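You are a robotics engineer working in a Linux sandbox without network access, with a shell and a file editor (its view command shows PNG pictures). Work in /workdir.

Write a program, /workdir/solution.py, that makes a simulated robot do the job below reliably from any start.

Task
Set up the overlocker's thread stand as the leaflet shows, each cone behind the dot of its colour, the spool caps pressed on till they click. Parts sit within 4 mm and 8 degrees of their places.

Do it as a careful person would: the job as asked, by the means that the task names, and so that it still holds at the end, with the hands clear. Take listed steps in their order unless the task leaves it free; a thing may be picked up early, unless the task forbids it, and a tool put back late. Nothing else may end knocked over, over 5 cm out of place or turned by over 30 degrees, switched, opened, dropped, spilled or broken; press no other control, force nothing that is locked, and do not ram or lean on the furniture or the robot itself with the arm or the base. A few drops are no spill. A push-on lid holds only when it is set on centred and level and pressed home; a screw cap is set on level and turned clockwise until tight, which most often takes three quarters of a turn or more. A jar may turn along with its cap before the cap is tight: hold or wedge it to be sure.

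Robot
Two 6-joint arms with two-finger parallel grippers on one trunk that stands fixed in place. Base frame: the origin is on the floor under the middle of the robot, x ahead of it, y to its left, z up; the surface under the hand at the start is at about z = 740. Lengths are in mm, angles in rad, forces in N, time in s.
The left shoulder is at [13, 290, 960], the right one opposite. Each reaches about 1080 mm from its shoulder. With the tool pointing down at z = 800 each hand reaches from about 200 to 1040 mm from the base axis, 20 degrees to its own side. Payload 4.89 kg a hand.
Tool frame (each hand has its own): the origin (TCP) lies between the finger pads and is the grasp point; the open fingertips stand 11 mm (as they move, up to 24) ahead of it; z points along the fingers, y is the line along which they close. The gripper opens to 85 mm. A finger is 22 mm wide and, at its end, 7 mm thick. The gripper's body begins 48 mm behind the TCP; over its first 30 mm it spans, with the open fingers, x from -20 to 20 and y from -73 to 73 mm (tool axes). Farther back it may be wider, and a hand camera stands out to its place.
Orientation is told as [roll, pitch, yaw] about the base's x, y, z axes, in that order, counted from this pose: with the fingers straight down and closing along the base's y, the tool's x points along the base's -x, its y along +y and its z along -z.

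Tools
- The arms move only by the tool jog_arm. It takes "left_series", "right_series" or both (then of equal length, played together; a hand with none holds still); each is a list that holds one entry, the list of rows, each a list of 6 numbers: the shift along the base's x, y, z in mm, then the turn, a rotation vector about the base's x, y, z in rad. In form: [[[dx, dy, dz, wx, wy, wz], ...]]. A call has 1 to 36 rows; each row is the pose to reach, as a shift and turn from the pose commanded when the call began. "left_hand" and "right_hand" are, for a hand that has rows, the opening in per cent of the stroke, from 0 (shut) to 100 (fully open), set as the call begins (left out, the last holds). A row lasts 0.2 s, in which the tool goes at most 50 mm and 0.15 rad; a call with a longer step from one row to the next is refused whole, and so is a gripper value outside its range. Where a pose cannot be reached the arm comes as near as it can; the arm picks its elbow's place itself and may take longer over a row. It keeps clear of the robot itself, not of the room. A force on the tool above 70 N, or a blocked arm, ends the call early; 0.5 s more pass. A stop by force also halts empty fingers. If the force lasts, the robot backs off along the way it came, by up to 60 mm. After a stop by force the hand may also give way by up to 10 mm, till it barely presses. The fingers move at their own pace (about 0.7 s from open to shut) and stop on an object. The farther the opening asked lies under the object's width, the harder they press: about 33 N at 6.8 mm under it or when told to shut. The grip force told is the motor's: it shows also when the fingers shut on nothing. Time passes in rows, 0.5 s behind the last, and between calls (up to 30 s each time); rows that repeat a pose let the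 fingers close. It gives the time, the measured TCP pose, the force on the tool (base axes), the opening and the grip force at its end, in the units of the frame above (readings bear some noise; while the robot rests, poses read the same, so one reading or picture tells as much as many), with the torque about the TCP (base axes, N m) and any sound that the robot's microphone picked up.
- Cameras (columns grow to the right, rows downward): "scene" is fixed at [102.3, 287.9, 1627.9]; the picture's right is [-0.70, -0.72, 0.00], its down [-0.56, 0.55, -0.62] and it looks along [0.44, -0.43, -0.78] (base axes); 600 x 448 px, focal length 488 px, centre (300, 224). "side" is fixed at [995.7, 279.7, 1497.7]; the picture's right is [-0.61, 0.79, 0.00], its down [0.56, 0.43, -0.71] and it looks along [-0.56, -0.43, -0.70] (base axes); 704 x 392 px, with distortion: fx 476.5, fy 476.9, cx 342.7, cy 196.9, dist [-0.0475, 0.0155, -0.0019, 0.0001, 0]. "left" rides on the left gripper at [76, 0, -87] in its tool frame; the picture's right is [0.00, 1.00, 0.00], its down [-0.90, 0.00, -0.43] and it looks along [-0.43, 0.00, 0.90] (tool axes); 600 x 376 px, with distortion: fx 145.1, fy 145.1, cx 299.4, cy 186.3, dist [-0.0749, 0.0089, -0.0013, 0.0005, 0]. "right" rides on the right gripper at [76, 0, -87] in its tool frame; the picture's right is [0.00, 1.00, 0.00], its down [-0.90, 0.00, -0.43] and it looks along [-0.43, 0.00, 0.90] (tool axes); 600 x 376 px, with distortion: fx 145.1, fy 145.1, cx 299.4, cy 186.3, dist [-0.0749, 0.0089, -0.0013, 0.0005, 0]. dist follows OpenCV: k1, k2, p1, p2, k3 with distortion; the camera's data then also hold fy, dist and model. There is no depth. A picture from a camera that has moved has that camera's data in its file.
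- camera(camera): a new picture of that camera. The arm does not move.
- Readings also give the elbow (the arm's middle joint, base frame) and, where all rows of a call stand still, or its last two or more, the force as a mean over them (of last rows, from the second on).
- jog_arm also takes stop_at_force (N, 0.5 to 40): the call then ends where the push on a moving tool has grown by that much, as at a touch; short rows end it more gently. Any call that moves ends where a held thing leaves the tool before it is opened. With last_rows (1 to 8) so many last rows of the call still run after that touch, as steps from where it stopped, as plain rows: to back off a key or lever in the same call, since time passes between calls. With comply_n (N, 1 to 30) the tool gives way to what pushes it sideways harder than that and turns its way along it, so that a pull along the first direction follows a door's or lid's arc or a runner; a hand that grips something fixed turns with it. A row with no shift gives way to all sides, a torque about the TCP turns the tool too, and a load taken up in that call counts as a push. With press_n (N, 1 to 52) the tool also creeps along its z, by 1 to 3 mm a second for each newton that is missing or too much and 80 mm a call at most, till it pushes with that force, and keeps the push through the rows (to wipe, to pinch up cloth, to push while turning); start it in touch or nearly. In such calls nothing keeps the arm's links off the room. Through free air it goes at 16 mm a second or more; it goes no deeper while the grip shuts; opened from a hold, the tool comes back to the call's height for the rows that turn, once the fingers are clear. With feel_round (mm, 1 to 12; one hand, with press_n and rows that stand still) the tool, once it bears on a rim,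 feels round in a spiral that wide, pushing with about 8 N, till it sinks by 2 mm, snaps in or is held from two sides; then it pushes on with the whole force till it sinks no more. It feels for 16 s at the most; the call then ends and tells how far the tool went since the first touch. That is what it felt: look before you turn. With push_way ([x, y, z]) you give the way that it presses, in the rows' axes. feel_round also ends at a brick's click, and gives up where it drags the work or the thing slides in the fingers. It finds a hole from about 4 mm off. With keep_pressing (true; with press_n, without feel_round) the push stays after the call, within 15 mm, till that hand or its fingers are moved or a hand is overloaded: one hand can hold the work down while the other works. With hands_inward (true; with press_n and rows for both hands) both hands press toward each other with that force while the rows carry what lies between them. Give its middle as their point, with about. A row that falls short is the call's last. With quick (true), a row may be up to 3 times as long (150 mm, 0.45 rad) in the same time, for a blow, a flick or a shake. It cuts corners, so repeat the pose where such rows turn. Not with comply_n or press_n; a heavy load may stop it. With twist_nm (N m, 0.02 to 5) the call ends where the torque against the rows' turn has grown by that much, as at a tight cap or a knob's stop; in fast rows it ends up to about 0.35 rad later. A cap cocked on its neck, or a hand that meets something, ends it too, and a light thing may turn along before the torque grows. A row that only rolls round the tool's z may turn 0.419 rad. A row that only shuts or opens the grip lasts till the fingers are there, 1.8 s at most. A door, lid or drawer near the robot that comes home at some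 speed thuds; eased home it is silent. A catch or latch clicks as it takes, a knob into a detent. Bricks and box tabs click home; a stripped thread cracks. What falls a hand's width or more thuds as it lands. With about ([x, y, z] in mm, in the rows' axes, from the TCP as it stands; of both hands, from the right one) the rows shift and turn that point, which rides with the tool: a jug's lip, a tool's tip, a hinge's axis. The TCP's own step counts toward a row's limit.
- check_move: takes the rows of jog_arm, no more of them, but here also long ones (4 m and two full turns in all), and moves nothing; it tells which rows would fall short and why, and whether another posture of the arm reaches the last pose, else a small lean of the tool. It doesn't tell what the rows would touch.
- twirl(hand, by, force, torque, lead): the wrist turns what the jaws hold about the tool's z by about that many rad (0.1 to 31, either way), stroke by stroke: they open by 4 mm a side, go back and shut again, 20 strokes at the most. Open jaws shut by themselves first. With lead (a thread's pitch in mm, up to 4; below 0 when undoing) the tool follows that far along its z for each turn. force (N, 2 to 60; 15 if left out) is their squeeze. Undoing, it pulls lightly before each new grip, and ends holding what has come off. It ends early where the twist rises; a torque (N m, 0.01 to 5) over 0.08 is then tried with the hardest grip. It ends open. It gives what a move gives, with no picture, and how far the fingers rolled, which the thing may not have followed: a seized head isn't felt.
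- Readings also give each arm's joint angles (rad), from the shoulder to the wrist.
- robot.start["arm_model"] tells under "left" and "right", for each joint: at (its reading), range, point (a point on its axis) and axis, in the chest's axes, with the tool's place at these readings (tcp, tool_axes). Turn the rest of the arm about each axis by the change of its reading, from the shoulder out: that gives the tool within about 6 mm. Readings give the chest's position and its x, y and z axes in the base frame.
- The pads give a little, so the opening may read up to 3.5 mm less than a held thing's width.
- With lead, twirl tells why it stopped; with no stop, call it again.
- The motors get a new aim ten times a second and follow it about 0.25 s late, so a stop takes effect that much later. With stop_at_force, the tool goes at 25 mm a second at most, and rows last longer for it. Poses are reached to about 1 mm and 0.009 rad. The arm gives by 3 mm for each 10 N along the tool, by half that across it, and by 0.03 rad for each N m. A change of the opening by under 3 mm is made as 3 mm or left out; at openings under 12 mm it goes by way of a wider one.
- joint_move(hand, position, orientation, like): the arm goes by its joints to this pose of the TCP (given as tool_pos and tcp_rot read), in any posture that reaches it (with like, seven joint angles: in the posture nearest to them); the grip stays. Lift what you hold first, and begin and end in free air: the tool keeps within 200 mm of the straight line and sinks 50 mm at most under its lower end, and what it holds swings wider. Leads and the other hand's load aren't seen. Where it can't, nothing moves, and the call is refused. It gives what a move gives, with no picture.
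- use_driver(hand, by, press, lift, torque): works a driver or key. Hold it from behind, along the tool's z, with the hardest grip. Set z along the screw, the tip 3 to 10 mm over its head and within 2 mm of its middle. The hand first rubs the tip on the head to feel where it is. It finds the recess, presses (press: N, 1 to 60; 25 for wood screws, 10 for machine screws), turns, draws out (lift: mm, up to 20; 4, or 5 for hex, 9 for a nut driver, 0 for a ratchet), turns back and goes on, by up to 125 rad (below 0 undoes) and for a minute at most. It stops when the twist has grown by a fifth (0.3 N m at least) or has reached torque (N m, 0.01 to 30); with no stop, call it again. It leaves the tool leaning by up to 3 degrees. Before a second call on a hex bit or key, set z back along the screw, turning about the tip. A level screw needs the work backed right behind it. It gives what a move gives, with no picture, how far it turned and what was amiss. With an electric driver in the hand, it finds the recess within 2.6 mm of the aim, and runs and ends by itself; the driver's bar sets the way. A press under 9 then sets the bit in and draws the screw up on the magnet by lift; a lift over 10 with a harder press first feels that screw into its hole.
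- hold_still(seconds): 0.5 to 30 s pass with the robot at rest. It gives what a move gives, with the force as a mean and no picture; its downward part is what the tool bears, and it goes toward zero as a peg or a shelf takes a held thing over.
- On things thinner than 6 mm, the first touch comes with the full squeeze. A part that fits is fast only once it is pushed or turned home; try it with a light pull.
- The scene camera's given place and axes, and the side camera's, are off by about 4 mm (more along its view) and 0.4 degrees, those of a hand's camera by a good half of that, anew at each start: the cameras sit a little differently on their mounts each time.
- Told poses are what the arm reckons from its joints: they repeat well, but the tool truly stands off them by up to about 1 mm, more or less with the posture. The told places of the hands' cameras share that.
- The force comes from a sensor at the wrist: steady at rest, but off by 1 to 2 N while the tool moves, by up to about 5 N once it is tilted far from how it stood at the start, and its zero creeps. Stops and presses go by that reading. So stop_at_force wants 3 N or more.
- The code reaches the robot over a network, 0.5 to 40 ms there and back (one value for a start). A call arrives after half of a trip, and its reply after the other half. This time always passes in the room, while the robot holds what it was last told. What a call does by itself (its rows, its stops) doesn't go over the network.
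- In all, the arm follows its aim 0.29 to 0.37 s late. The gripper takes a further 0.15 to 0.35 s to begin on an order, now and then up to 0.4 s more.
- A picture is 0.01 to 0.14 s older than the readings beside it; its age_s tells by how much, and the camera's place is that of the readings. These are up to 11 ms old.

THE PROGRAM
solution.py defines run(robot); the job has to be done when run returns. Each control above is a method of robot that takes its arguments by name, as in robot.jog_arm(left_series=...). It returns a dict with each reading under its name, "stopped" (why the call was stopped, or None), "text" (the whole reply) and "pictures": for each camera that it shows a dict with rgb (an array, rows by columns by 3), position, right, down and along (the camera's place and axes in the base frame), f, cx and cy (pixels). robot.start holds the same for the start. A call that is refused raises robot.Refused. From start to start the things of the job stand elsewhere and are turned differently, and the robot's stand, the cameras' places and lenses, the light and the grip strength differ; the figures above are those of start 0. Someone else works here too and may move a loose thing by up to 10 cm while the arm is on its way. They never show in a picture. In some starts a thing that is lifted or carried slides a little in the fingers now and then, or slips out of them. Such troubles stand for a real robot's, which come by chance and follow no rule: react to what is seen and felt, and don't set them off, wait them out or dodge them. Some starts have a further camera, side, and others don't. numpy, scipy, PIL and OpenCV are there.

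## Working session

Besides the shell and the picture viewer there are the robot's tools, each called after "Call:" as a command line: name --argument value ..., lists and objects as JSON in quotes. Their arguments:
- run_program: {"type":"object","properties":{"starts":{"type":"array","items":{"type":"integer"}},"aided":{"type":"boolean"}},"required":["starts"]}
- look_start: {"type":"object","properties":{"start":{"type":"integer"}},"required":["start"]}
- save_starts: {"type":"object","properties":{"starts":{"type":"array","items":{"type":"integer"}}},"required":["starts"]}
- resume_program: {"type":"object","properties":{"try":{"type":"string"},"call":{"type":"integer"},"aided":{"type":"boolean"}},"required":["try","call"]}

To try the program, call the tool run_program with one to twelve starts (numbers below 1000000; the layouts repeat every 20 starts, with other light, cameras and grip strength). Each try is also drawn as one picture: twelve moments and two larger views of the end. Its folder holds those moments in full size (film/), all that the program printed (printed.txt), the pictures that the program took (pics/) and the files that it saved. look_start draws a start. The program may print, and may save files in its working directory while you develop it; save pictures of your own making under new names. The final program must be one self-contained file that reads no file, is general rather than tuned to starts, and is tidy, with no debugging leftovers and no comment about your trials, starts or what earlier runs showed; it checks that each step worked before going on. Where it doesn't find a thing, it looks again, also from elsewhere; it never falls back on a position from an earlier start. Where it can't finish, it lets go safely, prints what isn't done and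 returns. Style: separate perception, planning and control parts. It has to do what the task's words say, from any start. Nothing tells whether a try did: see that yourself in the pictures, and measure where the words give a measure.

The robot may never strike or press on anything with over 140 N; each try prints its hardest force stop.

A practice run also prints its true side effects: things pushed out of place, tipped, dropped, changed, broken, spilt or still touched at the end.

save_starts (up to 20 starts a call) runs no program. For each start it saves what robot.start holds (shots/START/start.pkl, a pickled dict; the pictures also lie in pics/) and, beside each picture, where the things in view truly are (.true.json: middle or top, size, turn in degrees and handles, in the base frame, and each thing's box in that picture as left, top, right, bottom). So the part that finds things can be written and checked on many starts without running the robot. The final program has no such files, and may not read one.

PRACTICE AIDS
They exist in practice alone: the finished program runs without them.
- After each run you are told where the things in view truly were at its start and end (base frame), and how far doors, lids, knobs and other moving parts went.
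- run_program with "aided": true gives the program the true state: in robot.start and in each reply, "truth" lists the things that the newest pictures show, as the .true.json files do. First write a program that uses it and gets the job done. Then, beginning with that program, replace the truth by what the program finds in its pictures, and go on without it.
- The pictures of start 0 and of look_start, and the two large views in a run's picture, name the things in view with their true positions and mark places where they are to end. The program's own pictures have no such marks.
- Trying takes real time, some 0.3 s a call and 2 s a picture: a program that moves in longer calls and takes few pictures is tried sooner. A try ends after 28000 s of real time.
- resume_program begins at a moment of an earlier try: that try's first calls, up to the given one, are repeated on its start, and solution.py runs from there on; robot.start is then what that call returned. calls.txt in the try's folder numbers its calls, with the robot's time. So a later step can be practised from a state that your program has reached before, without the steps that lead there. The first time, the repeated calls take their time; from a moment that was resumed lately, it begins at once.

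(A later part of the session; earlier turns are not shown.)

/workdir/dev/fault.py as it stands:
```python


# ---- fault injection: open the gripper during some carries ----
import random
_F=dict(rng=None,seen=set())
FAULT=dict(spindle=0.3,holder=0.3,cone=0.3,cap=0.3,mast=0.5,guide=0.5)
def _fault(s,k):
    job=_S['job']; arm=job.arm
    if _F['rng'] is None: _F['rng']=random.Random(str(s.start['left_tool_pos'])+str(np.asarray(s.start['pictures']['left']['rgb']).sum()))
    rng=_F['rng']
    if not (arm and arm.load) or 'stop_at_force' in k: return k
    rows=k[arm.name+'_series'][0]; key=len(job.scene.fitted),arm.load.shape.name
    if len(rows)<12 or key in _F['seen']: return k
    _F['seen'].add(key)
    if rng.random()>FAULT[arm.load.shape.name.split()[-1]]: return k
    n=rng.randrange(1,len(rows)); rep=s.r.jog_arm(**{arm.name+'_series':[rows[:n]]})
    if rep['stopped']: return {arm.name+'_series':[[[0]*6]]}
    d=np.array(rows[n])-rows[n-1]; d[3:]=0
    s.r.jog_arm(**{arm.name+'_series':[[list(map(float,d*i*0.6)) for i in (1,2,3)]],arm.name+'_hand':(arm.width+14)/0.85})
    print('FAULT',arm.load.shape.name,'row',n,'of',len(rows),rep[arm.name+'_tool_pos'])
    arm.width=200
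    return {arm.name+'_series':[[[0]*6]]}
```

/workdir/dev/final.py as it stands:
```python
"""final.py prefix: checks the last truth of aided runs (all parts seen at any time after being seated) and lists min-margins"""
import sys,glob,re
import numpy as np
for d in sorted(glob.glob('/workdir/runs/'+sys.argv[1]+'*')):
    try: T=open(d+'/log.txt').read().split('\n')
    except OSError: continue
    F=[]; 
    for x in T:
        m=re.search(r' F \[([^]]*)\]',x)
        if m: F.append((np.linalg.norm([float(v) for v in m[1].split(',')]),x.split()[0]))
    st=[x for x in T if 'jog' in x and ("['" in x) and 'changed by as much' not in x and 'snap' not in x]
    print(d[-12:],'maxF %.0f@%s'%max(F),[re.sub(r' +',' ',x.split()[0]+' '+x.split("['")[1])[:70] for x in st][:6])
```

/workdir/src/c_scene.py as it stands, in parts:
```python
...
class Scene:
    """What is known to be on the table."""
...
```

Call:
run_program --starts '[401,408,411,412,413,414,415,416]' --aided true

```text
start 401: the program ran to its end; ended at 5294 s after 3704 calls; force stops 0; side effects: none; picture: runs/030_start401/film.png
truly, at the start (base frame, mm): thread stand base middle [445.0, -90.0, 761.0], turned -90.0 degrees; spindle middle [495.0, 275.0, 797.0], turned -90.0 degrees; cone holder middle [284.0, -304.0, 762.0], turned 149.0 degrees; overlocker cone middle [295.0, 120.0, 782.0], turned -90.0 degrees; spindle middle [495.0, 230.0, 797.0], turned -90.0 degrees; cone holder middle [236.0, -397.0, 762.0], turned 150.0 degrees; overlocker cone middle [385.0, 200.0, 782.0], turned -90.0 degrees; spindle middle [495.0, 185.0, 797.0], turned -90.0 degrees; cone holder middle [396.0, -389.0, 762.0], turned -1.0 degrees; overlocker cone middle [395.0, 110.0, 782.0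], turned -90.0 degrees; spindle middle [495.0, 140.0, 797.0], turned -90.0 degrees; cone holder middle [526.0, -466.0, 762.0], turned 31.0 degrees; overlocker cone middle [295.0, 210.0, 782.0], turned -90.0 degrees; square mast middle [495.0, 95.0, 824.0], turned -90.0 degrees; thread guide middle [301.0, -90.0, 759.0], turned -90.0 degrees; spool cap middle [450.0, -290.0, 760.0], turned -90.0 degrees
truly, at the end (base frame, mm): thread stand base middle [445.0, -90.0, 761.0], turned -90.0 degrees; spindle middle [437.0, -186.0, 803.0], turned -89.0 degrees; cone holder middle [438.0, -186.0, 786.0], turned 155.0 degrees; overlocker cone middle [438.0, 7.0, 810.0], turned -90.0 degrees; spindle middle [437.0, -122.0, 803.0], turned -89.0 degrees; cone holder middle [438.0, -58.0, 786.0], turned -136.0 degrees; overlocker cone middle [438.0, -58.0, 810.0], turned -90.0 degrees; spindle middle [437.0, -58.0, 803.0], turned -90.0 degrees; cone holder middle [438.0, -122.0, 786.0], turned -31.0 degrees; overlocker cone middle [438.0, -122.0, 810.0], turned -90.0 degrees; spindle middle [437.0, 6.0, 803.0], turned -89.0 degrees; cone holder middle [437.0, 6.0, 786.0], turned 8.0 degrees; overlocker cone middle [438.0, -186.0, 810.0], turned -90.0 degrees; square mast middle [481.0, -90.0, 830.0], turned -90.0 degrees; thread guide middle [286.0, -100.0, 759.0], turned 90.0 degrees; spool cap middle [437.0, -186.0, 848.0], turned -105.0 degrees
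Not done: thread guide at +0 mm along the base
done 17/18 clock 5294 cpu 259 calls 3696 pics 432 taps {'thread guide': 575}

start 408: the program ran to its end; ended at 1188 s after 729 calls; force stops 0; side effects: none; picture: runs/030_start408/film.png
truly, at the start (base frame, mm): thread stand base middle [495.0, -90.0, 761.0], turned -90.0 degrees; spindle middle [545.0, 275.0, 797.0], turned -90.0 degrees; cone holder middle [390.0, -449.0, 762.0], turned -28.0 degrees; overlocker cone middle [345.0, 120.0, 782.0], turned -90.0 degrees; spindle middle [545.0, 230.0, 797.0], turned -90.0 degrees; cone holder middle [292.0, -421.0, 762.0], turned -67.0 degrees; overlocker cone middle [452.0, 207.0, 782.0], turned -157.0 degrees; spindle middle [545.0, 185.0, 797.0], turned -90.0 degrees; cone holder middle [375.0, -302.0, 762.0], turned 20.0 degrees; overlocker cone middle [429.0, 94.0, 782.0], turned 168.0 degrees; spindle middle [545.0, 140.0, 797.0], turned -90.0 degrees; cone holder middle [465.0, -418.0, 762.0], turned 70.0 degrees; overlocker cone middle [345.0, 210.0, 782.0], turned -90.0 degrees; square mast middle [545.0, 95.0, 824.0], turned -90.0 degrees; thread guide middle [369.0, -64.0, 759.0], turned -81.0 degrees; spool cap middle [500.0, -290.0, 760.0], turned -90.0 degrees
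truly, at the end (base frame, mm): thread stand base middle [495.0, -90.0, 761.0], turned -90.0 degrees; spindle middle [487.0, -186.0, 803.0], turned -90.0 degrees; cone holder middle [487.0, 6.0, 786.0], turned -51.0 degrees; overlocker cone middle [487.0, 7.0, 810.0], turned -91.0 degrees; spindle middle [487.0, -122.0, 803.0], turned -89.0 degrees; cone holder middle [488.0, -186.0, 786.0], turned -24.0 degrees; overlocker cone middle [487.0, -57.0, 810.0], turned -162.0 degrees; spindle middle [487.0, -58.0, 803.0], turned -89.0 degrees; cone holder middle [487.0, -122.0, 786.0], turned -9.0 degrees; overlocker cone middle [488.0, -123.0, 810.0], turned 167.0 degrees; spindle middle [487.0, 6.0, 803.0], turned -90.0 degrees; cone holder middle [487.0, -58.0, 786.0], turned 39.0 degrees; overlocker cone middle [487.0, -186.0, 810.0], turned -90.0 degrees; square mast middle [530.0, -89.0, 830.0], turned -90.0 degrees; thread guide middle [510.0, -90.0, 899.0], turned -90.0 degrees; spool cap middle [487.0, -186.0, 848.0], turned -90.0 degrees
done 18/18 clock 1188 cpu 158 calls 717 pics 192 taps {}

start 411: the program ran to its end; ended at 1604 s after 932 calls; force stops 0; side effects: none; picture: runs/030_start411/film.png
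truly, at the start (base frame, mm): thread stand base middle [545.0, -40.0, 761.0], turned -90.0 degrees; spindle middle [595.0, 325.0, 797.0], turned -90.0 degrees; cone holder middle [413.0, -278.0, 762.0], turned 174.0 degrees; overlocker cone middle [395.0, 170.0, 782.0], turned -90.0 degrees; spindle middle [595.0, 280.0, 797.0], turned -90.0 degrees; cone holder middle [402.0, -345.0, 762.0], turned -176.0 degrees; overlocker cone middle [485.0, 250.0, 782.0], turned -90.0 degrees; spindle middle [595.0, 235.0, 797.0], turned -90.0 degrees; cone holder middle [674.0, -272.0, 758.0], turned 89.0 degrees; overlocker cone middle [495.0, 160.0, 782.0], turned -90.0 degrees; spindle middle [595.0, 190.0, 797.0], turned -90.0 degrees; cone holder middle [464.0, -391.0, 762.0], turned 80.0 degrees; overlocker cone middle [395.0, 260.0, 782.0], turned -90.0 degrees; square mast middle [595.0, 145.0, 824.0], turned -90.0 degrees; thread guide middle [401.0, -40.0, 759.0], turned -90.0 degrees; spool cap middle [536.0, -252.0, 760.0], turned -101.0 degrees
truly, at the end (base frame, mm): thread stand base middle [545.0, -40.0, 761.0], turned -90.0 degrees; spindle middle [537.0, -136.0, 803.0], turned -90.0 degrees; cone holder middle [537.0, -72.0, 786.0], turned 154.0 degrees; overlocker cone middle [537.0, 56.0, 810.0], turned -72.0 degrees; spindle middle [537.0, -72.0, 803.0], turned -89.0 degrees; cone holder middle [537.0, -8.0, 786.0], turned -165.0 degrees; overlocker cone middle [537.0, -8.0, 810.0], turned -90.0 degrees; spindle middle [537.0, -8.0, 803.0], turned -90.0 degrees; cone holder middle [537.0, -136.0, 786.0], turned -150.0 degrees; overlocker cone middle [537.0, -72.0, 810.0], turned -89.0 degrees; spindle middle [537.0, 56.0, 803.0], turned -90.0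 degrees; cone holder middle [537.0, 56.0, 786.0], turned 49.0 degrees; overlocker cone middle [537.0, -135.0, 810.0], turned -179.0 degrees; square mast middle [581.0, -39.0, 830.0], turned -90.0 degrees; thread guide middle [562.0, -40.0, 899.0], turned -90.0 degrees; spool cap middle [537.0, -136.0, 848.0], turned -102.0 degrees
done 18/18 clock 1604 cpu 197 calls 922 pics 242 taps {}

start 412: the program ran to its end; ended at 1637 s after 990 calls; force stops 0; side effects: none; picture: runs/030_start412/film.png
truly, at the start (base frame, mm): thread stand base middle [495.0, -90.0, 761.0], turned -90.0 degrees; spindle middle [545.0, 275.0, 797.0], turned -90.0 degrees; cone holder middle [408.0, -440.0, 762.0], turned 138.0 degrees; overlocker cone middle [345.0, 120.0, 782.0], turned -90.0 degrees; spindle middle [545.0, 230.0, 797.0], turned -90.0 degrees; cone holder middle [335.0, -457.0, 762.0], turned -15.0 degrees; overlocker cone middle [435.0, 200.0, 782.0], turned -90.0 degrees; spindle middle [545.0, 185.0, 797.0], turned -90.0 degrees; cone holder middle [425.0, -290.0, 762.0], turned -90.0 degrees; overlocker cone middle [445.0, 110.0, 782.0], turned -90.0 degrees; spindle middle [545.0, 140.0, 797.0], turned -90.0 degrees; cone holder middle [584.0, -465.0, 762.0], turned 65.0 degrees; overlocker cone middle [345.0, 210.0, 782.0], turned -90.0 degrees; square mast middle [545.0, 95.0, 824.0], turned -90.0 degrees; thread guide middle [353.0, -60.0, 759.0], turned -118.0 degrees; spool cap middle [500.0, -290.0, 760.0], turned -90.0 degrees
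truly, at the end (base frame, mm): thread stand base middle [495.0, -90.0, 761.0], turned -90.0 degrees; spindle middle [487.0, -186.0, 803.0], turned -91.0 degrees; cone holder middle [487.0, -58.0, 786.0], turned 167.0 degrees; overlocker cone middle [487.0, 6.0, 810.0], turned -90.0 degrees; spindle middle [487.0, -122.0, 803.0], turned -90.0 degrees; cone holder middle [488.0, 6.0, 786.0], turned 14.0 degrees; overlocker cone middle [487.0, -58.0, 810.0], turned -91.0 degrees; spindle middle [487.0, -58.0, 803.0], turned -13.0 degrees; cone holder middle [488.0, -186.0, 786.0], turned -75.0 degrees; overlocker cone middle [487.0, -122.0, 810.0], turned -123.0 degrees; spindle middle [487.0, 6.0, 803.0], turned -90.0 degrees; cone holder middle [487.0, -122.0, 786.0], turned -171.0 degrees; overlocker cone middle [488.0, -186.0, 810.0], turned -90.0 degrees; square mast middle [531.0, -90.0, 830.0], turned -91.0 degrees; thread guide middle [512.0, -90.0, 899.0], turned -90.0 degrees; spool cap middle [487.0, -186.0, 848.0], turned -61.0 degrees
done 18/18 clock 1637 cpu 190 calls 972 pics 251 taps {}

start 413: the program ran to its end; ended at 962 s after 600 calls; force stops 0; side effects: none; picture: runs/030_start413/film.png
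truly, at the start (base frame, mm): thread stand base middle [495.0, -90.0, 761.0], turned -90.0 degrees; spindle middle [545.0, 275.0, 797.0], turned -90.0 degrees; cone holder middle [486.0, -434.0, 762.0], turned 69.0 degrees; overlocker cone middle [345.0, 120.0, 782.0], turned -90.0 degrees; spindle middle [545.0, 230.0, 797.0], turned -90.0 degrees; cone holder middle [388.0, -364.0, 762.0], turned -108.0 degrees; overlocker cone middle [435.0, 200.0, 782.0], turned -90.0 degrees; spindle middle [545.0, 185.0, 797.0], turned -90.0 degrees; cone holder middle [294.0, -314.0, 762.0], turned 91.0 degrees; overlocker cone middle [427.0, 92.0, 782.0], turned -34.0 degrees; spindle middle [545.0, 140.0, 797.0], turned -90.0 degrees; cone holder middle [374.0, -462.0, 762.0], turned 139.0 degrees; overlocker cone middle [345.0, 210.0, 782.0], turned -90.0 degrees; square mast middle [545.0, 95.0, 824.0], turned -90.0 degrees; thread guide middle [351.0, -90.0, 759.0], turned -90.0 degrees; spool cap middle [500.0, -290.0, 760.0], turned -90.0 degrees
truly, at the end (base frame, mm): thread stand base middle [495.0, -90.0, 761.0], turned -90.0 degrees; spindle middle [487.0, -186.0, 803.0], turned -88.0 degrees; cone holder middle [487.0, -186.0, 786.0], turned 158.0 degrees; overlocker cone middle [487.0, 6.0, 810.0], turned -90.0 degrees; spindle middle [487.0, -122.0, 803.0], turned -90.0 degrees; overlocker cone middle [488.0, -57.0, 810.0], turned -90.0 degrees; spindle middle [487.0, -58.0, 803.0], turned -90.0 degrees; overlocker cone middle [487.0, -121.0, 810.0], turned -36.0 degrees; spindle middle [487.0, 6.0, 803.0], turned -90.0 degrees; overlocker cone middle [487.0, -186.0, 810.0], turned -90.0 degrees; square mast middle [531.0, -90.0, 830.0], turned -91.0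 degrees; thread guide middle [511.0, -91.0, 899.0], turned -90.0 degrees; spool cap middle [487.0, -186.0, 848.0], turned -75.0 degrees; spool cap middle [487.0, -58.0, 848.0], turned -60.0 degrees; spool cap middle [487.0, -122.0, 848.0], turned -90.0 degrees; spool cap middle [487.0, 6.0, 848.0], turned -75.0 degrees
done 18/18 clock 962 cpu 106 calls 592 pics 153 taps {}

start 414: the program ran to its end; ended at 1393 s after 836 calls; force stops 0; side effects: none; picture: runs/030_start414/film.png
truly, at the start (base frame, mm): thread stand base middle [570.0, -59.0, 761.0], turned -88.0 degrees; spindle middle [648.0, 320.0, 797.0], turned -90.0 degrees; cone holder middle [540.0, -403.0, 762.0], turned -122.0 degrees; overlocker cone middle [447.0, 166.0, 782.0], turned -90.0 degrees; spindle middle [647.0, 275.0, 797.0], turned -90.0 degrees; cone holder middle [406.0, -391.0, 762.0], turned 41.0 degrees; overlocker cone middle [573.0, 250.0, 782.0], turned -59.0 degrees; spindle middle [647.0, 230.0, 797.0], turned -90.0 degrees; cone holder middle [377.0, -286.0, 760.0], turned -176.0 degrees; overlocker cone middle [547.0, 156.0, 782.0], turned -90.0 degrees; spindle middle [647.0, 185.0, 797.0], turned -90.0 degrees; cone holder middle [702.0, -381.0, 762.0], turned -5.0 degrees; overlocker cone middle [438.0, 251.0, 782.0], turned -47.0 degrees; square mast middle [647.0, 140.0, 824.0], turned -90.0 degrees; thread guide middle [451.0, -44.0, 759.0], turned -90.0 degrees; spool cap middle [600.0, -245.0, 760.0], turned -90.0 degrees
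truly, at the end (base frame, mm): thread stand base middle [570.0, -59.0, 761.0], turned -88.0 degrees; spindle middle [564.0, -156.0, 803.0], turned -96.0 degrees; cone holder middle [562.0, -92.0, 786.0], turned -115.0 degrees; overlocker cone middle [556.0, 36.0, 810.0], turned -90.0 degrees; spindle middle [561.0, -92.0, 803.0], turned -91.0 degrees; cone holder middle [557.0, 36.0, 786.0], turned 41.0 degrees; overlocker cone middle [559.0, -28.0, 810.0], turned -59.0 degrees; spindle middle [560.0, -28.0, 803.0], turned -92.0 degrees; cone holder middle [564.0, -156.0, 786.0], turned -99.0 degrees; overlocker cone middle [561.0, -92.0, 810.0], turned -91.0 degrees; spindle middle [558.0, 36.0, 803.0], turned -98.0 degrees; cone holder middle [560.0, -28.0, 786.0], turned 55.0 degrees; overlocker cone middle [563.0, -157.0, 810.0], turned -46.0 degrees; square mast middle [609.0, -58.0, 830.0], turned -88.0 degrees; thread guide middle [604.0, -59.0, 778.0], turned -88.0 degrees; spool cap middle [562.0, -157.0, 848.0], turned -77.0 degrees
Not done: thread guide at +0 mm along the base
done 17/18 clock 1394 cpu 251 calls 826 pics 223 taps {}

start 415: the program ran to its end; ended at 964 s after 575 calls; force stops 0; side effects: none; picture: runs/030_start415/film.png
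truly, at the start (base frame, mm): thread stand base middle [545.0, 60.0, 761.0], turned -90.0 degrees; spindle middle [595.0, 425.0, 797.0], turned -90.0 degrees; cone holder middle [327.0, -235.0, 760.0], turned -132.0 degrees; overlocker cone middle [395.0, 270.0, 782.0], turned -90.0 degrees; spindle middle [595.0, 380.0, 797.0], turned -90.0 degrees; cone holder middle [456.0, -316.0, 762.0], turned 118.0 degrees; overlocker cone middle [520.0, 333.0, 782.0], turned 18.0 degrees; spindle middle [595.0, 335.0, 797.0], turned -90.0 degrees; cone holder middle [613.0, -316.0, 762.0], turned 65.0 degrees; overlocker cone middle [495.0, 260.0, 782.0], turned -90.0 degrees; spindle middle [595.0, 290.0, 797.0], turned -90.0 degrees; cone holder middle [434.0, -165.0, 762.0], turned -117.0 degrees; overlocker cone middle [416.0, 350.0, 782.0], turned 75.0 degrees; square mast middle [595.0, 245.0, 824.0], turned -90.0 degrees; thread guide middle [401.0, 60.0, 759.0], turned -90.0 degrees; spool cap middle [550.0, -140.0, 760.0], turned -90.0 degrees
truly, at the end (base frame, mm): thread stand base middle [545.0, 60.0, 761.0], turned -90.0 degrees; spindle middle [537.0, -36.0, 803.0], turned -88.0 degrees; cone holder middle [537.0, -36.0, 786.0], turned -59.0 degrees; overlocker cone middle [538.0, 156.0, 810.0], turned -90.0 degrees; spindle middle [537.0, 28.0, 803.0], turned -96.0 degrees; cone holder middle [537.0, 156.0, 786.0], turned 145.0 degrees; overlocker cone middle [538.0, 92.0, 810.0], turned 19.0 degrees; spindle middle [537.0, 92.0, 803.0], turned -90.0 degrees; cone holder middle [537.0, 28.0, 786.0], turned 39.0 degrees; overlocker cone middle [538.0, 28.0, 810.0], turned -90.0 degrees; spindle middle [537.0, 156.0, 803.0], turned -90.0 degrees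; cone holder middle [538.0, 92.0, 786.0], turned -81.0 degrees; overlocker cone middle [538.0, -36.0, 810.0], turned 75.0 degrees; square mast middle [581.0, 60.0, 830.0], turned -89.0 degrees; thread guide middle [562.0, 60.0, 899.0], turned -90.0 degrees; spool cap middle [537.0, 28.0, 848.0], turned -120.0 degrees
done 18/18 clock 964 cpu 113 calls 573 pics 154 taps {}

start 416: the program ran to its end; ended at 1018 s after 619 calls; force stops 0; side effects: none; picture: runs/030_start416/film.png
truly, at the start (base frame, mm): thread stand base middle [545.0, 10.0, 761.0], turned -90.0 degrees; spindle middle [595.0, 375.0, 797.0], turned -90.0 degrees; cone holder middle [326.0, -225.0, 759.0], turned 107.0 degrees; overlocker cone middle [395.0, 220.0, 782.0], turned -90.0 degrees; spindle middle [595.0, 330.0, 797.0], turned -90.0 degrees; cone holder middle [447.0, -368.0, 762.0], turned 109.0 degrees; overlocker cone middle [485.0, 300.0, 782.0], turned -90.0 degrees; spindle middle [595.0, 285.0, 797.0], turned -90.0 degrees; cone holder middle [329.0, -308.0, 761.0], turned 30.0 degrees; overlocker cone middle [495.0, 210.0, 782.0], turned -90.0 degrees; spindle middle [595.0, 240.0, 797.0], turned -90.0 degrees; cone holder middle [406.0, -231.0, 762.0], turned -113.0 degrees; overlocker cone middle [386.0, 295.0, 782.0], turned 17.0 degrees; square mast middle [595.0, 195.0, 824.0], turned -90.0 degrees; thread guide middle [433.0, -1.0, 759.0], turned -84.0 degrees; spool cap middle [550.0, -190.0, 760.0], turned -90.0 degrees
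truly, at the end (base frame, mm): thread stand base middle [545.0, 10.0, 761.0], turned -90.0 degrees; spindle middle [537.0, -86.0, 803.0], turned -90.0 degrees; cone holder middle [538.0, -22.0, 786.0], turned -129.0 degrees; overlocker cone middle [537.0, 106.0, 810.0], turned 178.0 degrees; spindle middle [537.0, -22.0, 803.0], turned -91.0 degrees; cone holder middle [538.0, 106.0, 786.0], turned 111.0 degrees; overlocker cone middle [538.0, 43.0, 810.0], turned -90.0 degrees; spindle middle [537.0, 42.0, 803.0], turned -90.0 degrees; cone holder middle [537.0, 43.0, 786.0], turned 143.0 degrees; overlocker cone middle [538.0, -21.0, 810.0], turned -90.0 degrees; spindle middle [537.0, 106.0, 803.0], turned -89.0 degrees; cone holder middle [538.0, -86.0, 786.0], turned -113.0 degrees; overlocker cone middle [538.0, -86.0, 810.0], turned 16.0 degrees; square mast middle [581.0, 10.0, 830.0], turned -90.0 degrees; thread guide middle [562.0, 10.0, 899.0], turned -90.0 degrees; spool cap middle [537.0, -86.0, 848.0], turned -35.0 degrees
done 18/18 clock 1018 cpu 101 calls 613 pics 160 taps {}
```

```bash
cd /workdir; grep -H "PRINT\|CRASH" runs/030_*/log.txt | grep -v "done 18\|FAULT\|slipped" | cut -c10-150 | head -40; grep -c "FAULT" runs/030_*/log.txt; python dev/final.py 030 | cut -c1-250
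```

```text
start401/log.txt:921.1 PRINT thread guide at +0 mm along the base: the jaws shut to 0 mm on the thread guide
start401/log.txt:943.0 PRINT thread guide at +0 mm along the base: the thread guide is no longer there
start401/log.txt:1040.6 PRINT thread guide at +0 mm along the base: the jaws shut to 0 mm on the thread guide
start401/log.txt:1057.5 PRINT thread guide at +0 mm along the base: the thread guide is no longer there
start401/log.txt:1312.3 PRINT thread guide at +0 mm along the base: the thread guide does not go into its seat
start401/log.txt:1487.7 PRINT thread guide at +0 mm along the base: the thread guide does not go into its seat
start401/log.txt:1686.7 PRINT thread guide at +0 mm along the base: the thread guide does not go into its seat
start401/log.txt:1861.1 PRINT thread guide at +0 mm along the base: the thread guide does not go into its seat
start401/log.txt:2035.2 PRINT thread guide at +0 mm along the base: the thread guide does not go into its seat
start401/log.txt:2215.2 PRINT thread guide at +0 mm along the base: the thread guide does not go into its seat
start401/log.txt:2425.6 PRINT thread guide at +0 mm along the base: the thread guide does not go into its seat
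start401/log.txt:2609.8 PRINT thread guide at +0 mm along the base: the thread guide does not go into its seat
start401/log.txt:2788.8 PRINT thread guide at +0 mm along the base: the thread guide does not go into its seat
start401/log.txt:2963.7 PRINT thread guide at +0 mm along the base: the thread guide does not go into its seat
start401/log.txt:3145.2 PRINT thread guide at +0 mm along the base: the thread guide does not go into its seat
start401/log.txt:3319.1 PRINT thread guide at +0 mm along the base: the thread guide does not go into its seat
start401/log.txt:3491.9 PRINT thread guide at +0 mm along the base: the thread guide does not go into its seat
start401/log.txt:3665.9 PRINT thread guide at +0 mm along the base: the thread guide does not go into its seat
start401/log.txt:3841.4 PRINT thread guide at +0 mm along the base: the thread guide does not go into its seat
start401/log.txt:4009.4 PRINT thread guide at +0 mm along the base: the thread guide does not go into its seat
start401/log.txt:4219.2 PRINT thread guide at +0 mm along the base: the thread guide does not go into its seat
start401/log.txt:4388.0 PRINT thread guide at +0 mm along the base: the thread guide does not go into its seat
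start401/log.txt:4595.3 PRINT thread guide at +0 mm along the base: the thread guide does not go into its seat
start401/log.txt:4769.3 PRINT thread guide at +0 mm along the base: the thread guide does not go into its seat
start401/log.txt:4944.6 PRINT thread guide at +0 mm along the base: the thread guide does not go into its seat
start401/log.txt:5114.4 PRINT thread guide at +0 mm along the base: the thread guide does not go into its seat
start401/log.txt:5284.9 PRINT thread guide at +0 mm along the base: the thread guide does not go into its seat
start401/log.txt:5294.5 PRINT Not done: thread guide at +0 mm along the base
start401/log.txt:5294.5 PRINT done 17/18 clock 5294 cpu 259 calls 3696 pics 432 taps {'thread guide': 575}
start411/log.txt:771.3 PRINT yellow cone at +96 mm along the base: the yellow cone is no longer there
start411/log.txt:1110.5 PRINT mast at +0 mm along the base: the thread guide is no longer there
start411/log.txt:1229.3 PRINT mast at +0 mm along the base: the fingers met something over the mast
start411/log.txt:1248.9 PRINT mast at +0 mm along the base: the fingers met something over the mast
start411/log.txt:1281.8 PRINT mast at +0 mm along the base: the fingers met something over the mast
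start411/log.txt:1307.3 PRINT mast at +0 mm along the base: the fingers met something over the mast
start411/log.txt:1338.4 PRINT mast at +0 mm along the base: the fingers met something over the mast
start411/log.txt:1364.7 PRINT mast at +0 mm along the base: the fingers met something over the mast
start411/log.txt:1390.6 PRINT mast at +0 mm along the base: the fingers met something over the mast
start411/log.txt:1418.4 PRINT mast at +0 mm along the base: the fingers met something over the mast
start411/log.txt:1444.9 PRINT mast at +0 mm along the base: the fingers met something over the mast
runs/030_start401/log.txt:4
runs/030_start408/log.txt:6
runs/030_start411/log.txt:5
runs/030_start412/log.txt:9
runs/030_start413/log.txt:4
runs/030_start414/log.txt:5
runs/030_start415/log.txt:1
runs/030_start416/log.txt:3
030_start401 maxF 11@1205.7 []
030_start408 maxF 4@965.5 []
030_start411 maxF 6@563.2 ['616.9 stopped in row 9 (left hand): the held thing left the tool; the ']
030_start412 maxF 3@1074.4 ['773.6 stopped in row 13 (left hand): the held thing left the tool; the', '1575.5 stopped in row 15 (right hand): the held thing left the tool; t']
030_start413 maxF 4@779.1 []
030_start414 maxF 3@1017.8 []
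030_start415 maxF 3@896.6 []
030_start416 maxF 4@593.2 []
```

```bash
cd /workdir
awk '$1>=860 && $1<=1215' runs/030_start401/log.txt | grep -v "   pic\|   jog\|slide_home\|follow_base\|check " | cut -c1-300 | head -48
```

```text
877.1 find_strays  -> [thread guide@[344.1 -88.4 782.1] ax[  0   0 100] s0.25 (err [-1.9  2.5 19.1] tilt 172)] cpu7.5
904.9 examine  -> thread guide@[344.5 -90.7 781.6] ax[  0   0 100] s0.41 (err [-1.5  0.2 18.6] tilt 172) cpu0.6
904.9 locate [thread guide] -> thread guide@[344.5 -90.7 781.6] ax[  0   0 100] s0.41 (err [-1.5  0.2 18.6] tilt 172) cpu25.3
908.3 measure [thread guide@[344.7 -90.3 783.2] ax[  0   0 100] s0.61 (err [-1.3  0.5 20.2] tilt 172), [View], 4] -> True cpu0.1
908.3 to_seat  -> Plan lean 0.00 above True w 22 give 3.5 spot None cpu0.0
914.9 measure [thread guide@[344.7 -91.  782.8] ax[  0   0 100] s0.59 (err [-1.3 -0.1 19.8] tilt 172), [View, View], 1.50] -> True cpu0.2
919.0 measure [thread guide@[344.7 -91.1 782.8] ax[  0   0 100] s0.59 (err [-1.4 -0.2 19.8] tilt 172), [View, View, View], 1.50] -> True cpu0.3
921.1   ! pick the jaws shut to 0 mm on the thread guide
921.1   ! attempt the jaws shut to 0 mm on the thread guide
921.1 PRINT thread guide at +0 mm along the base: the jaws shut to 0 mm on the thread guide
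924.4 locate [thread guide] -> thread guide@[344.7 -91.1 782.8] ax[  0   0 100] s0.59 (err [-1.4 -0.2 19.8] tilt 172) cpu0.0
931.6 measure [thread guide@[344.6 -91.5 783.1] ax[  0   0 100] s0.59 (err [-1.4 -0.6 20.1] tilt 172), [View], 4] -> True cpu0.1
931.6 to_seat  -> Plan lean -0.39 above True w 22 give 3.5 spot None cpu0.1
938.9 measure [thread guide@[344.6 -91.5 783. ] ax[  0   0 100] s0.62 (err [-1.4 -0.6 20. ] tilt 172), [View, View], 1.50] -> True cpu0.2
943.0 measure [thread guide@[344.6 -90.6 774.9] ax[ -3  -4 100] s0.34 (err [-1.4  0.3 12.4] tilt 172), [View, View, View], 1.50] -> False cpu0.3
943.0   ! pick the thread guide is no longer there
943.0   ! attempt the thread guide is no longer there
943.0 PRINT thread guide at +0 mm along the base: the thread guide is no longer there
957.6 find_strays  -> [thread guide@[345.9 -90.7 783.3] ax[  0   0 100] s0.28 (err [-0.2  0.3 20.3] tilt 172)] cpu7.7
977.0 find_strays  -> [thread guide@[344.5 -91.9 783.4] ax[  0   0 100] s0.22 (err [-1.5 -1.  20.4] tilt 172)] cpu8.2
999.7 find_strays  -> [thread guide@[343.9 -88.3 782.3] ax[  0   0 100] s0.25 (err [-2.1  2.6 19.3] tilt 172)] cpu8.0
1028.0 examine  -> thread guide@[344.5 -90.8 781.7] ax[  0   0 100] s0.38 (err [-1.5  0.1 18.7] tilt 172) cpu0.6
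1028.0 locate [thread guide] -> thread guide@[344.5 -90.8 781.7] ax[  0   0 100] s0.38 (err [-1.5  0.1 18.7] tilt 172) cpu26.5
1031.4 measure [thread guide@[344.6 -90.4 783.2] ax[  0   0 100] s0.62 (err [-1.4  0.5 20.2] tilt 172), [View], 4] -> True cpu0.1
1031.4 to_seat  -> Plan lean 0.00 above True w 22 give 3.5 spot None cpu0.0
1034.1 measure [thread guide@[344.8 -90.5 783. ] ax[  0   0 100] s0.59 (err [-1.3  0.4 20. ] tilt 172), [View, View], 1.50] -> True cpu0.2
1038.1 measure [thread guide@[344.7 -90.5 782.7] ax[  0   0 100] s0.57 (err [-1.3  0.4 19.7] tilt 172), [View, View, View], 1.50] -> True cpu0.3
1040.6   ! pick the jaws shut to 0 mm on the thread guide
1040.6   ! attempt the jaws shut to 0 mm on the thread guide
1040.6 PRINT thread guide at +0 mm along the base: the jaws shut to 0 mm on the thread guide
1043.7 locate [thread guide] -> thread guide@[344.7 -90.5 782.7] ax[  0   0 100] s0.57 (err [-1.3  0.4 19.7] tilt 172) cpu0.0
1046.8 measure [thread guide@[344.5 -90.6 783.3] ax[  0   0 100] s0.64 (err [-1.5  0.3 20.3] tilt 172), [View], 4] -> True cpu0.1
1046.8 to_seat  -> Plan lean 0.00 above True w 22 give 3.5 spot None cpu0.0
1053.3 measure [thread guide@[344.6 -91.1 777.6] ax[ -2  -2 100] s0.63 (err [-1.5 -0.2 15. ] tilt 172), [View, View], 1.50] -> True cpu0.2
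1057.5 measure [thread guide@[344.6 -89.8 772.5] ax[ -4  -3 100] s0.31 (err [-1.5  1.  10.1] tilt 172), [View, View, View], 1.50] -> False cpu0.2
1057.5   ! pick the thread guide is no longer there
1057.5   ! attempt the thread guide is no longer there
1057.5 PRINT thread guide at +0 mm along the base: the thread guide is no longer there
1071.3 find_strays  -> [thread guide@[345.9 -91.  780. ] ax[11  6 99] s0.32 (err [-0.2 -0.2 14.8] tilt 172)] cpu6.1
1089.1 find_strays  -> [thread guide@[344.5 -92.1 783.3] ax[  0   0 100] s0.21 (err [-1.5 -1.2 20.4] tilt 172)] cpu7.0
1110.5 find_strays  -> [thread guide@[344.1 -88.4 782.5] ax[  0   0 100] s0.26 (err [-1.9  2.5 19.5] tilt 172)] cpu6.8
1137.6 examine  -> thread guide@[344.7 -90.2 774.5] ax[ -7   7 100] s0.48 (err [-1.3  0.7 12.7] tilt 172) cpu0.6
1137.6 locate [thread guide] -> thread guide@[344.7 -90.2 774.5] ax[ -7   7 100] s0.48 (err [-1.3  0.7 12.7] tilt 172) cpu22.2
1141.0 measure [thread guide@[344.6 -91.2 773.7] ax[ -5   5 100] s0.63 (err [-1.5 -0.4 11.6] tilt 172), [View], 4] -> True cpu0.1
1141.0 to_seat  -> Plan lean 0.00 above True w 22 give 3.5 spot None cpu0.0
1147.8 measure [thread guide@[344.6 -91.3 773.4] ax[ -6   4 100] s0.60 (err [-1.5 -0.5 11.4] tilt 172), [View, View], 1.50] -> True cpu0.2
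1150.5 measure [thread guide@[344.1 -91.5 772.2] ax[ -6   3 100] s0.57 (err [-1.9 -0.6 10.3] tilt 172), [View, View, View], 1.50] -> True cpu0.3
1153.6 pick [thread guide@[344.1 -91.5 772.2] ax[ -6   3 100] s0.57 (err [-1.9 -0.6 -9.7] tilt 172), Plan lean 0.00 above True w 22 give 3.5 spot None, View] -> None cpu0.6
```

```bash
cd /workdir && grep "PRINT" runs/030_start414/log.txt | cut -c1-140 | tail -8; grep "find_strays\|examine" runs/030_start414/log.txt | grep guide | cut -c1-330 | head -8
```

```text
1101.1 PRINT thread guide at +0 mm along the base: no thread guide was found
1157.2 PRINT thread guide at +0 mm along the base: no thread guide was found
1214.2 PRINT thread guide at +0 mm along the base: no thread guide was found
1269.9 PRINT thread guide at +0 mm along the base: no thread guide was found
1325.4 PRINT thread guide at +0 mm along the base: no thread guide was found
1380.7 PRINT thread guide at +0 mm along the base: no thread guide was found
1393.5 PRINT Not done: thread guide at +0 mm along the base
1393.5 PRINT done 17/18 clock 1394 cpu 251 calls 826 pics 223 taps {}
960.4 find_strays  -> [thread guide@[585.7 -61.1 783. ] ax[  0   0 100] s0.27 (err [ 0.7 -1.7  5. ] tilt 151), thread guide@[ 764.8 -121.1  749.7] ax[  0   0 100] s0.17 (err [179.4 -65.9 -28.3] tilt 151)] cpu6.6
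978.7 find_strays  -> [thread guide@[586.1 -61.6 784.8] ax[15  3 99] s0.30 (err [ 0.9 -1.5  4. ] tilt 151)] cpu7.7
1001.3 find_strays  -> [thread guide@[602.7 -65.2 783.3] ax[  0   0 100] s0.22 (err [-20.3  -6.8   5.3] tilt 151)] cpu7.0
1020.8 examine  -> thread guide@[586.4 -58.3 782.9] ax[  0   0 100] s0.13 (err [1.4 1.3 4.9] tilt 151) cpu1.1
1036.0 examine  -> thread guide@[585.2 -58.6 783.2] ax[  0   0 100] s0.12 (err [0.2 0.1 5.2] tilt 151) cpu0.9
1051.4 examine  -> thread guide@[602.3 -63.2 783. ] ax[  0   0 100] s0.08 (err [-20.7  -4.8   5. ] tilt 151) cpu0.8
```

```bash
cd /workdir && ls && cat build.sh && wc -l src/*
```

```text
build.sh
dev
pics
runs
shots
solution.py
src
start0
summ.py
#!/bin/bash
# build.sh [dev|fault|scen]  -> solution.py
cd /workdir; cat src/[a-f]_*.py > solution.py
[ -n "$1" ] && cat dev/hook.py >> solution.py
[ "$1" = fault ] && cat dev/fault.py >> solution.py
[ "$1" = scen ] && cat dev/scen.py >> solution.py
python -c "import ast;ast.parse(open('solution.py').read())" && wc -l solution.py
   380 src/a_geometry.py
   396 src/b_view.py
   319 src/c_scene.py
   404 src/d_plan.py
   149 src/e_control.py
   593 src/f_job.py
  2241 total
```

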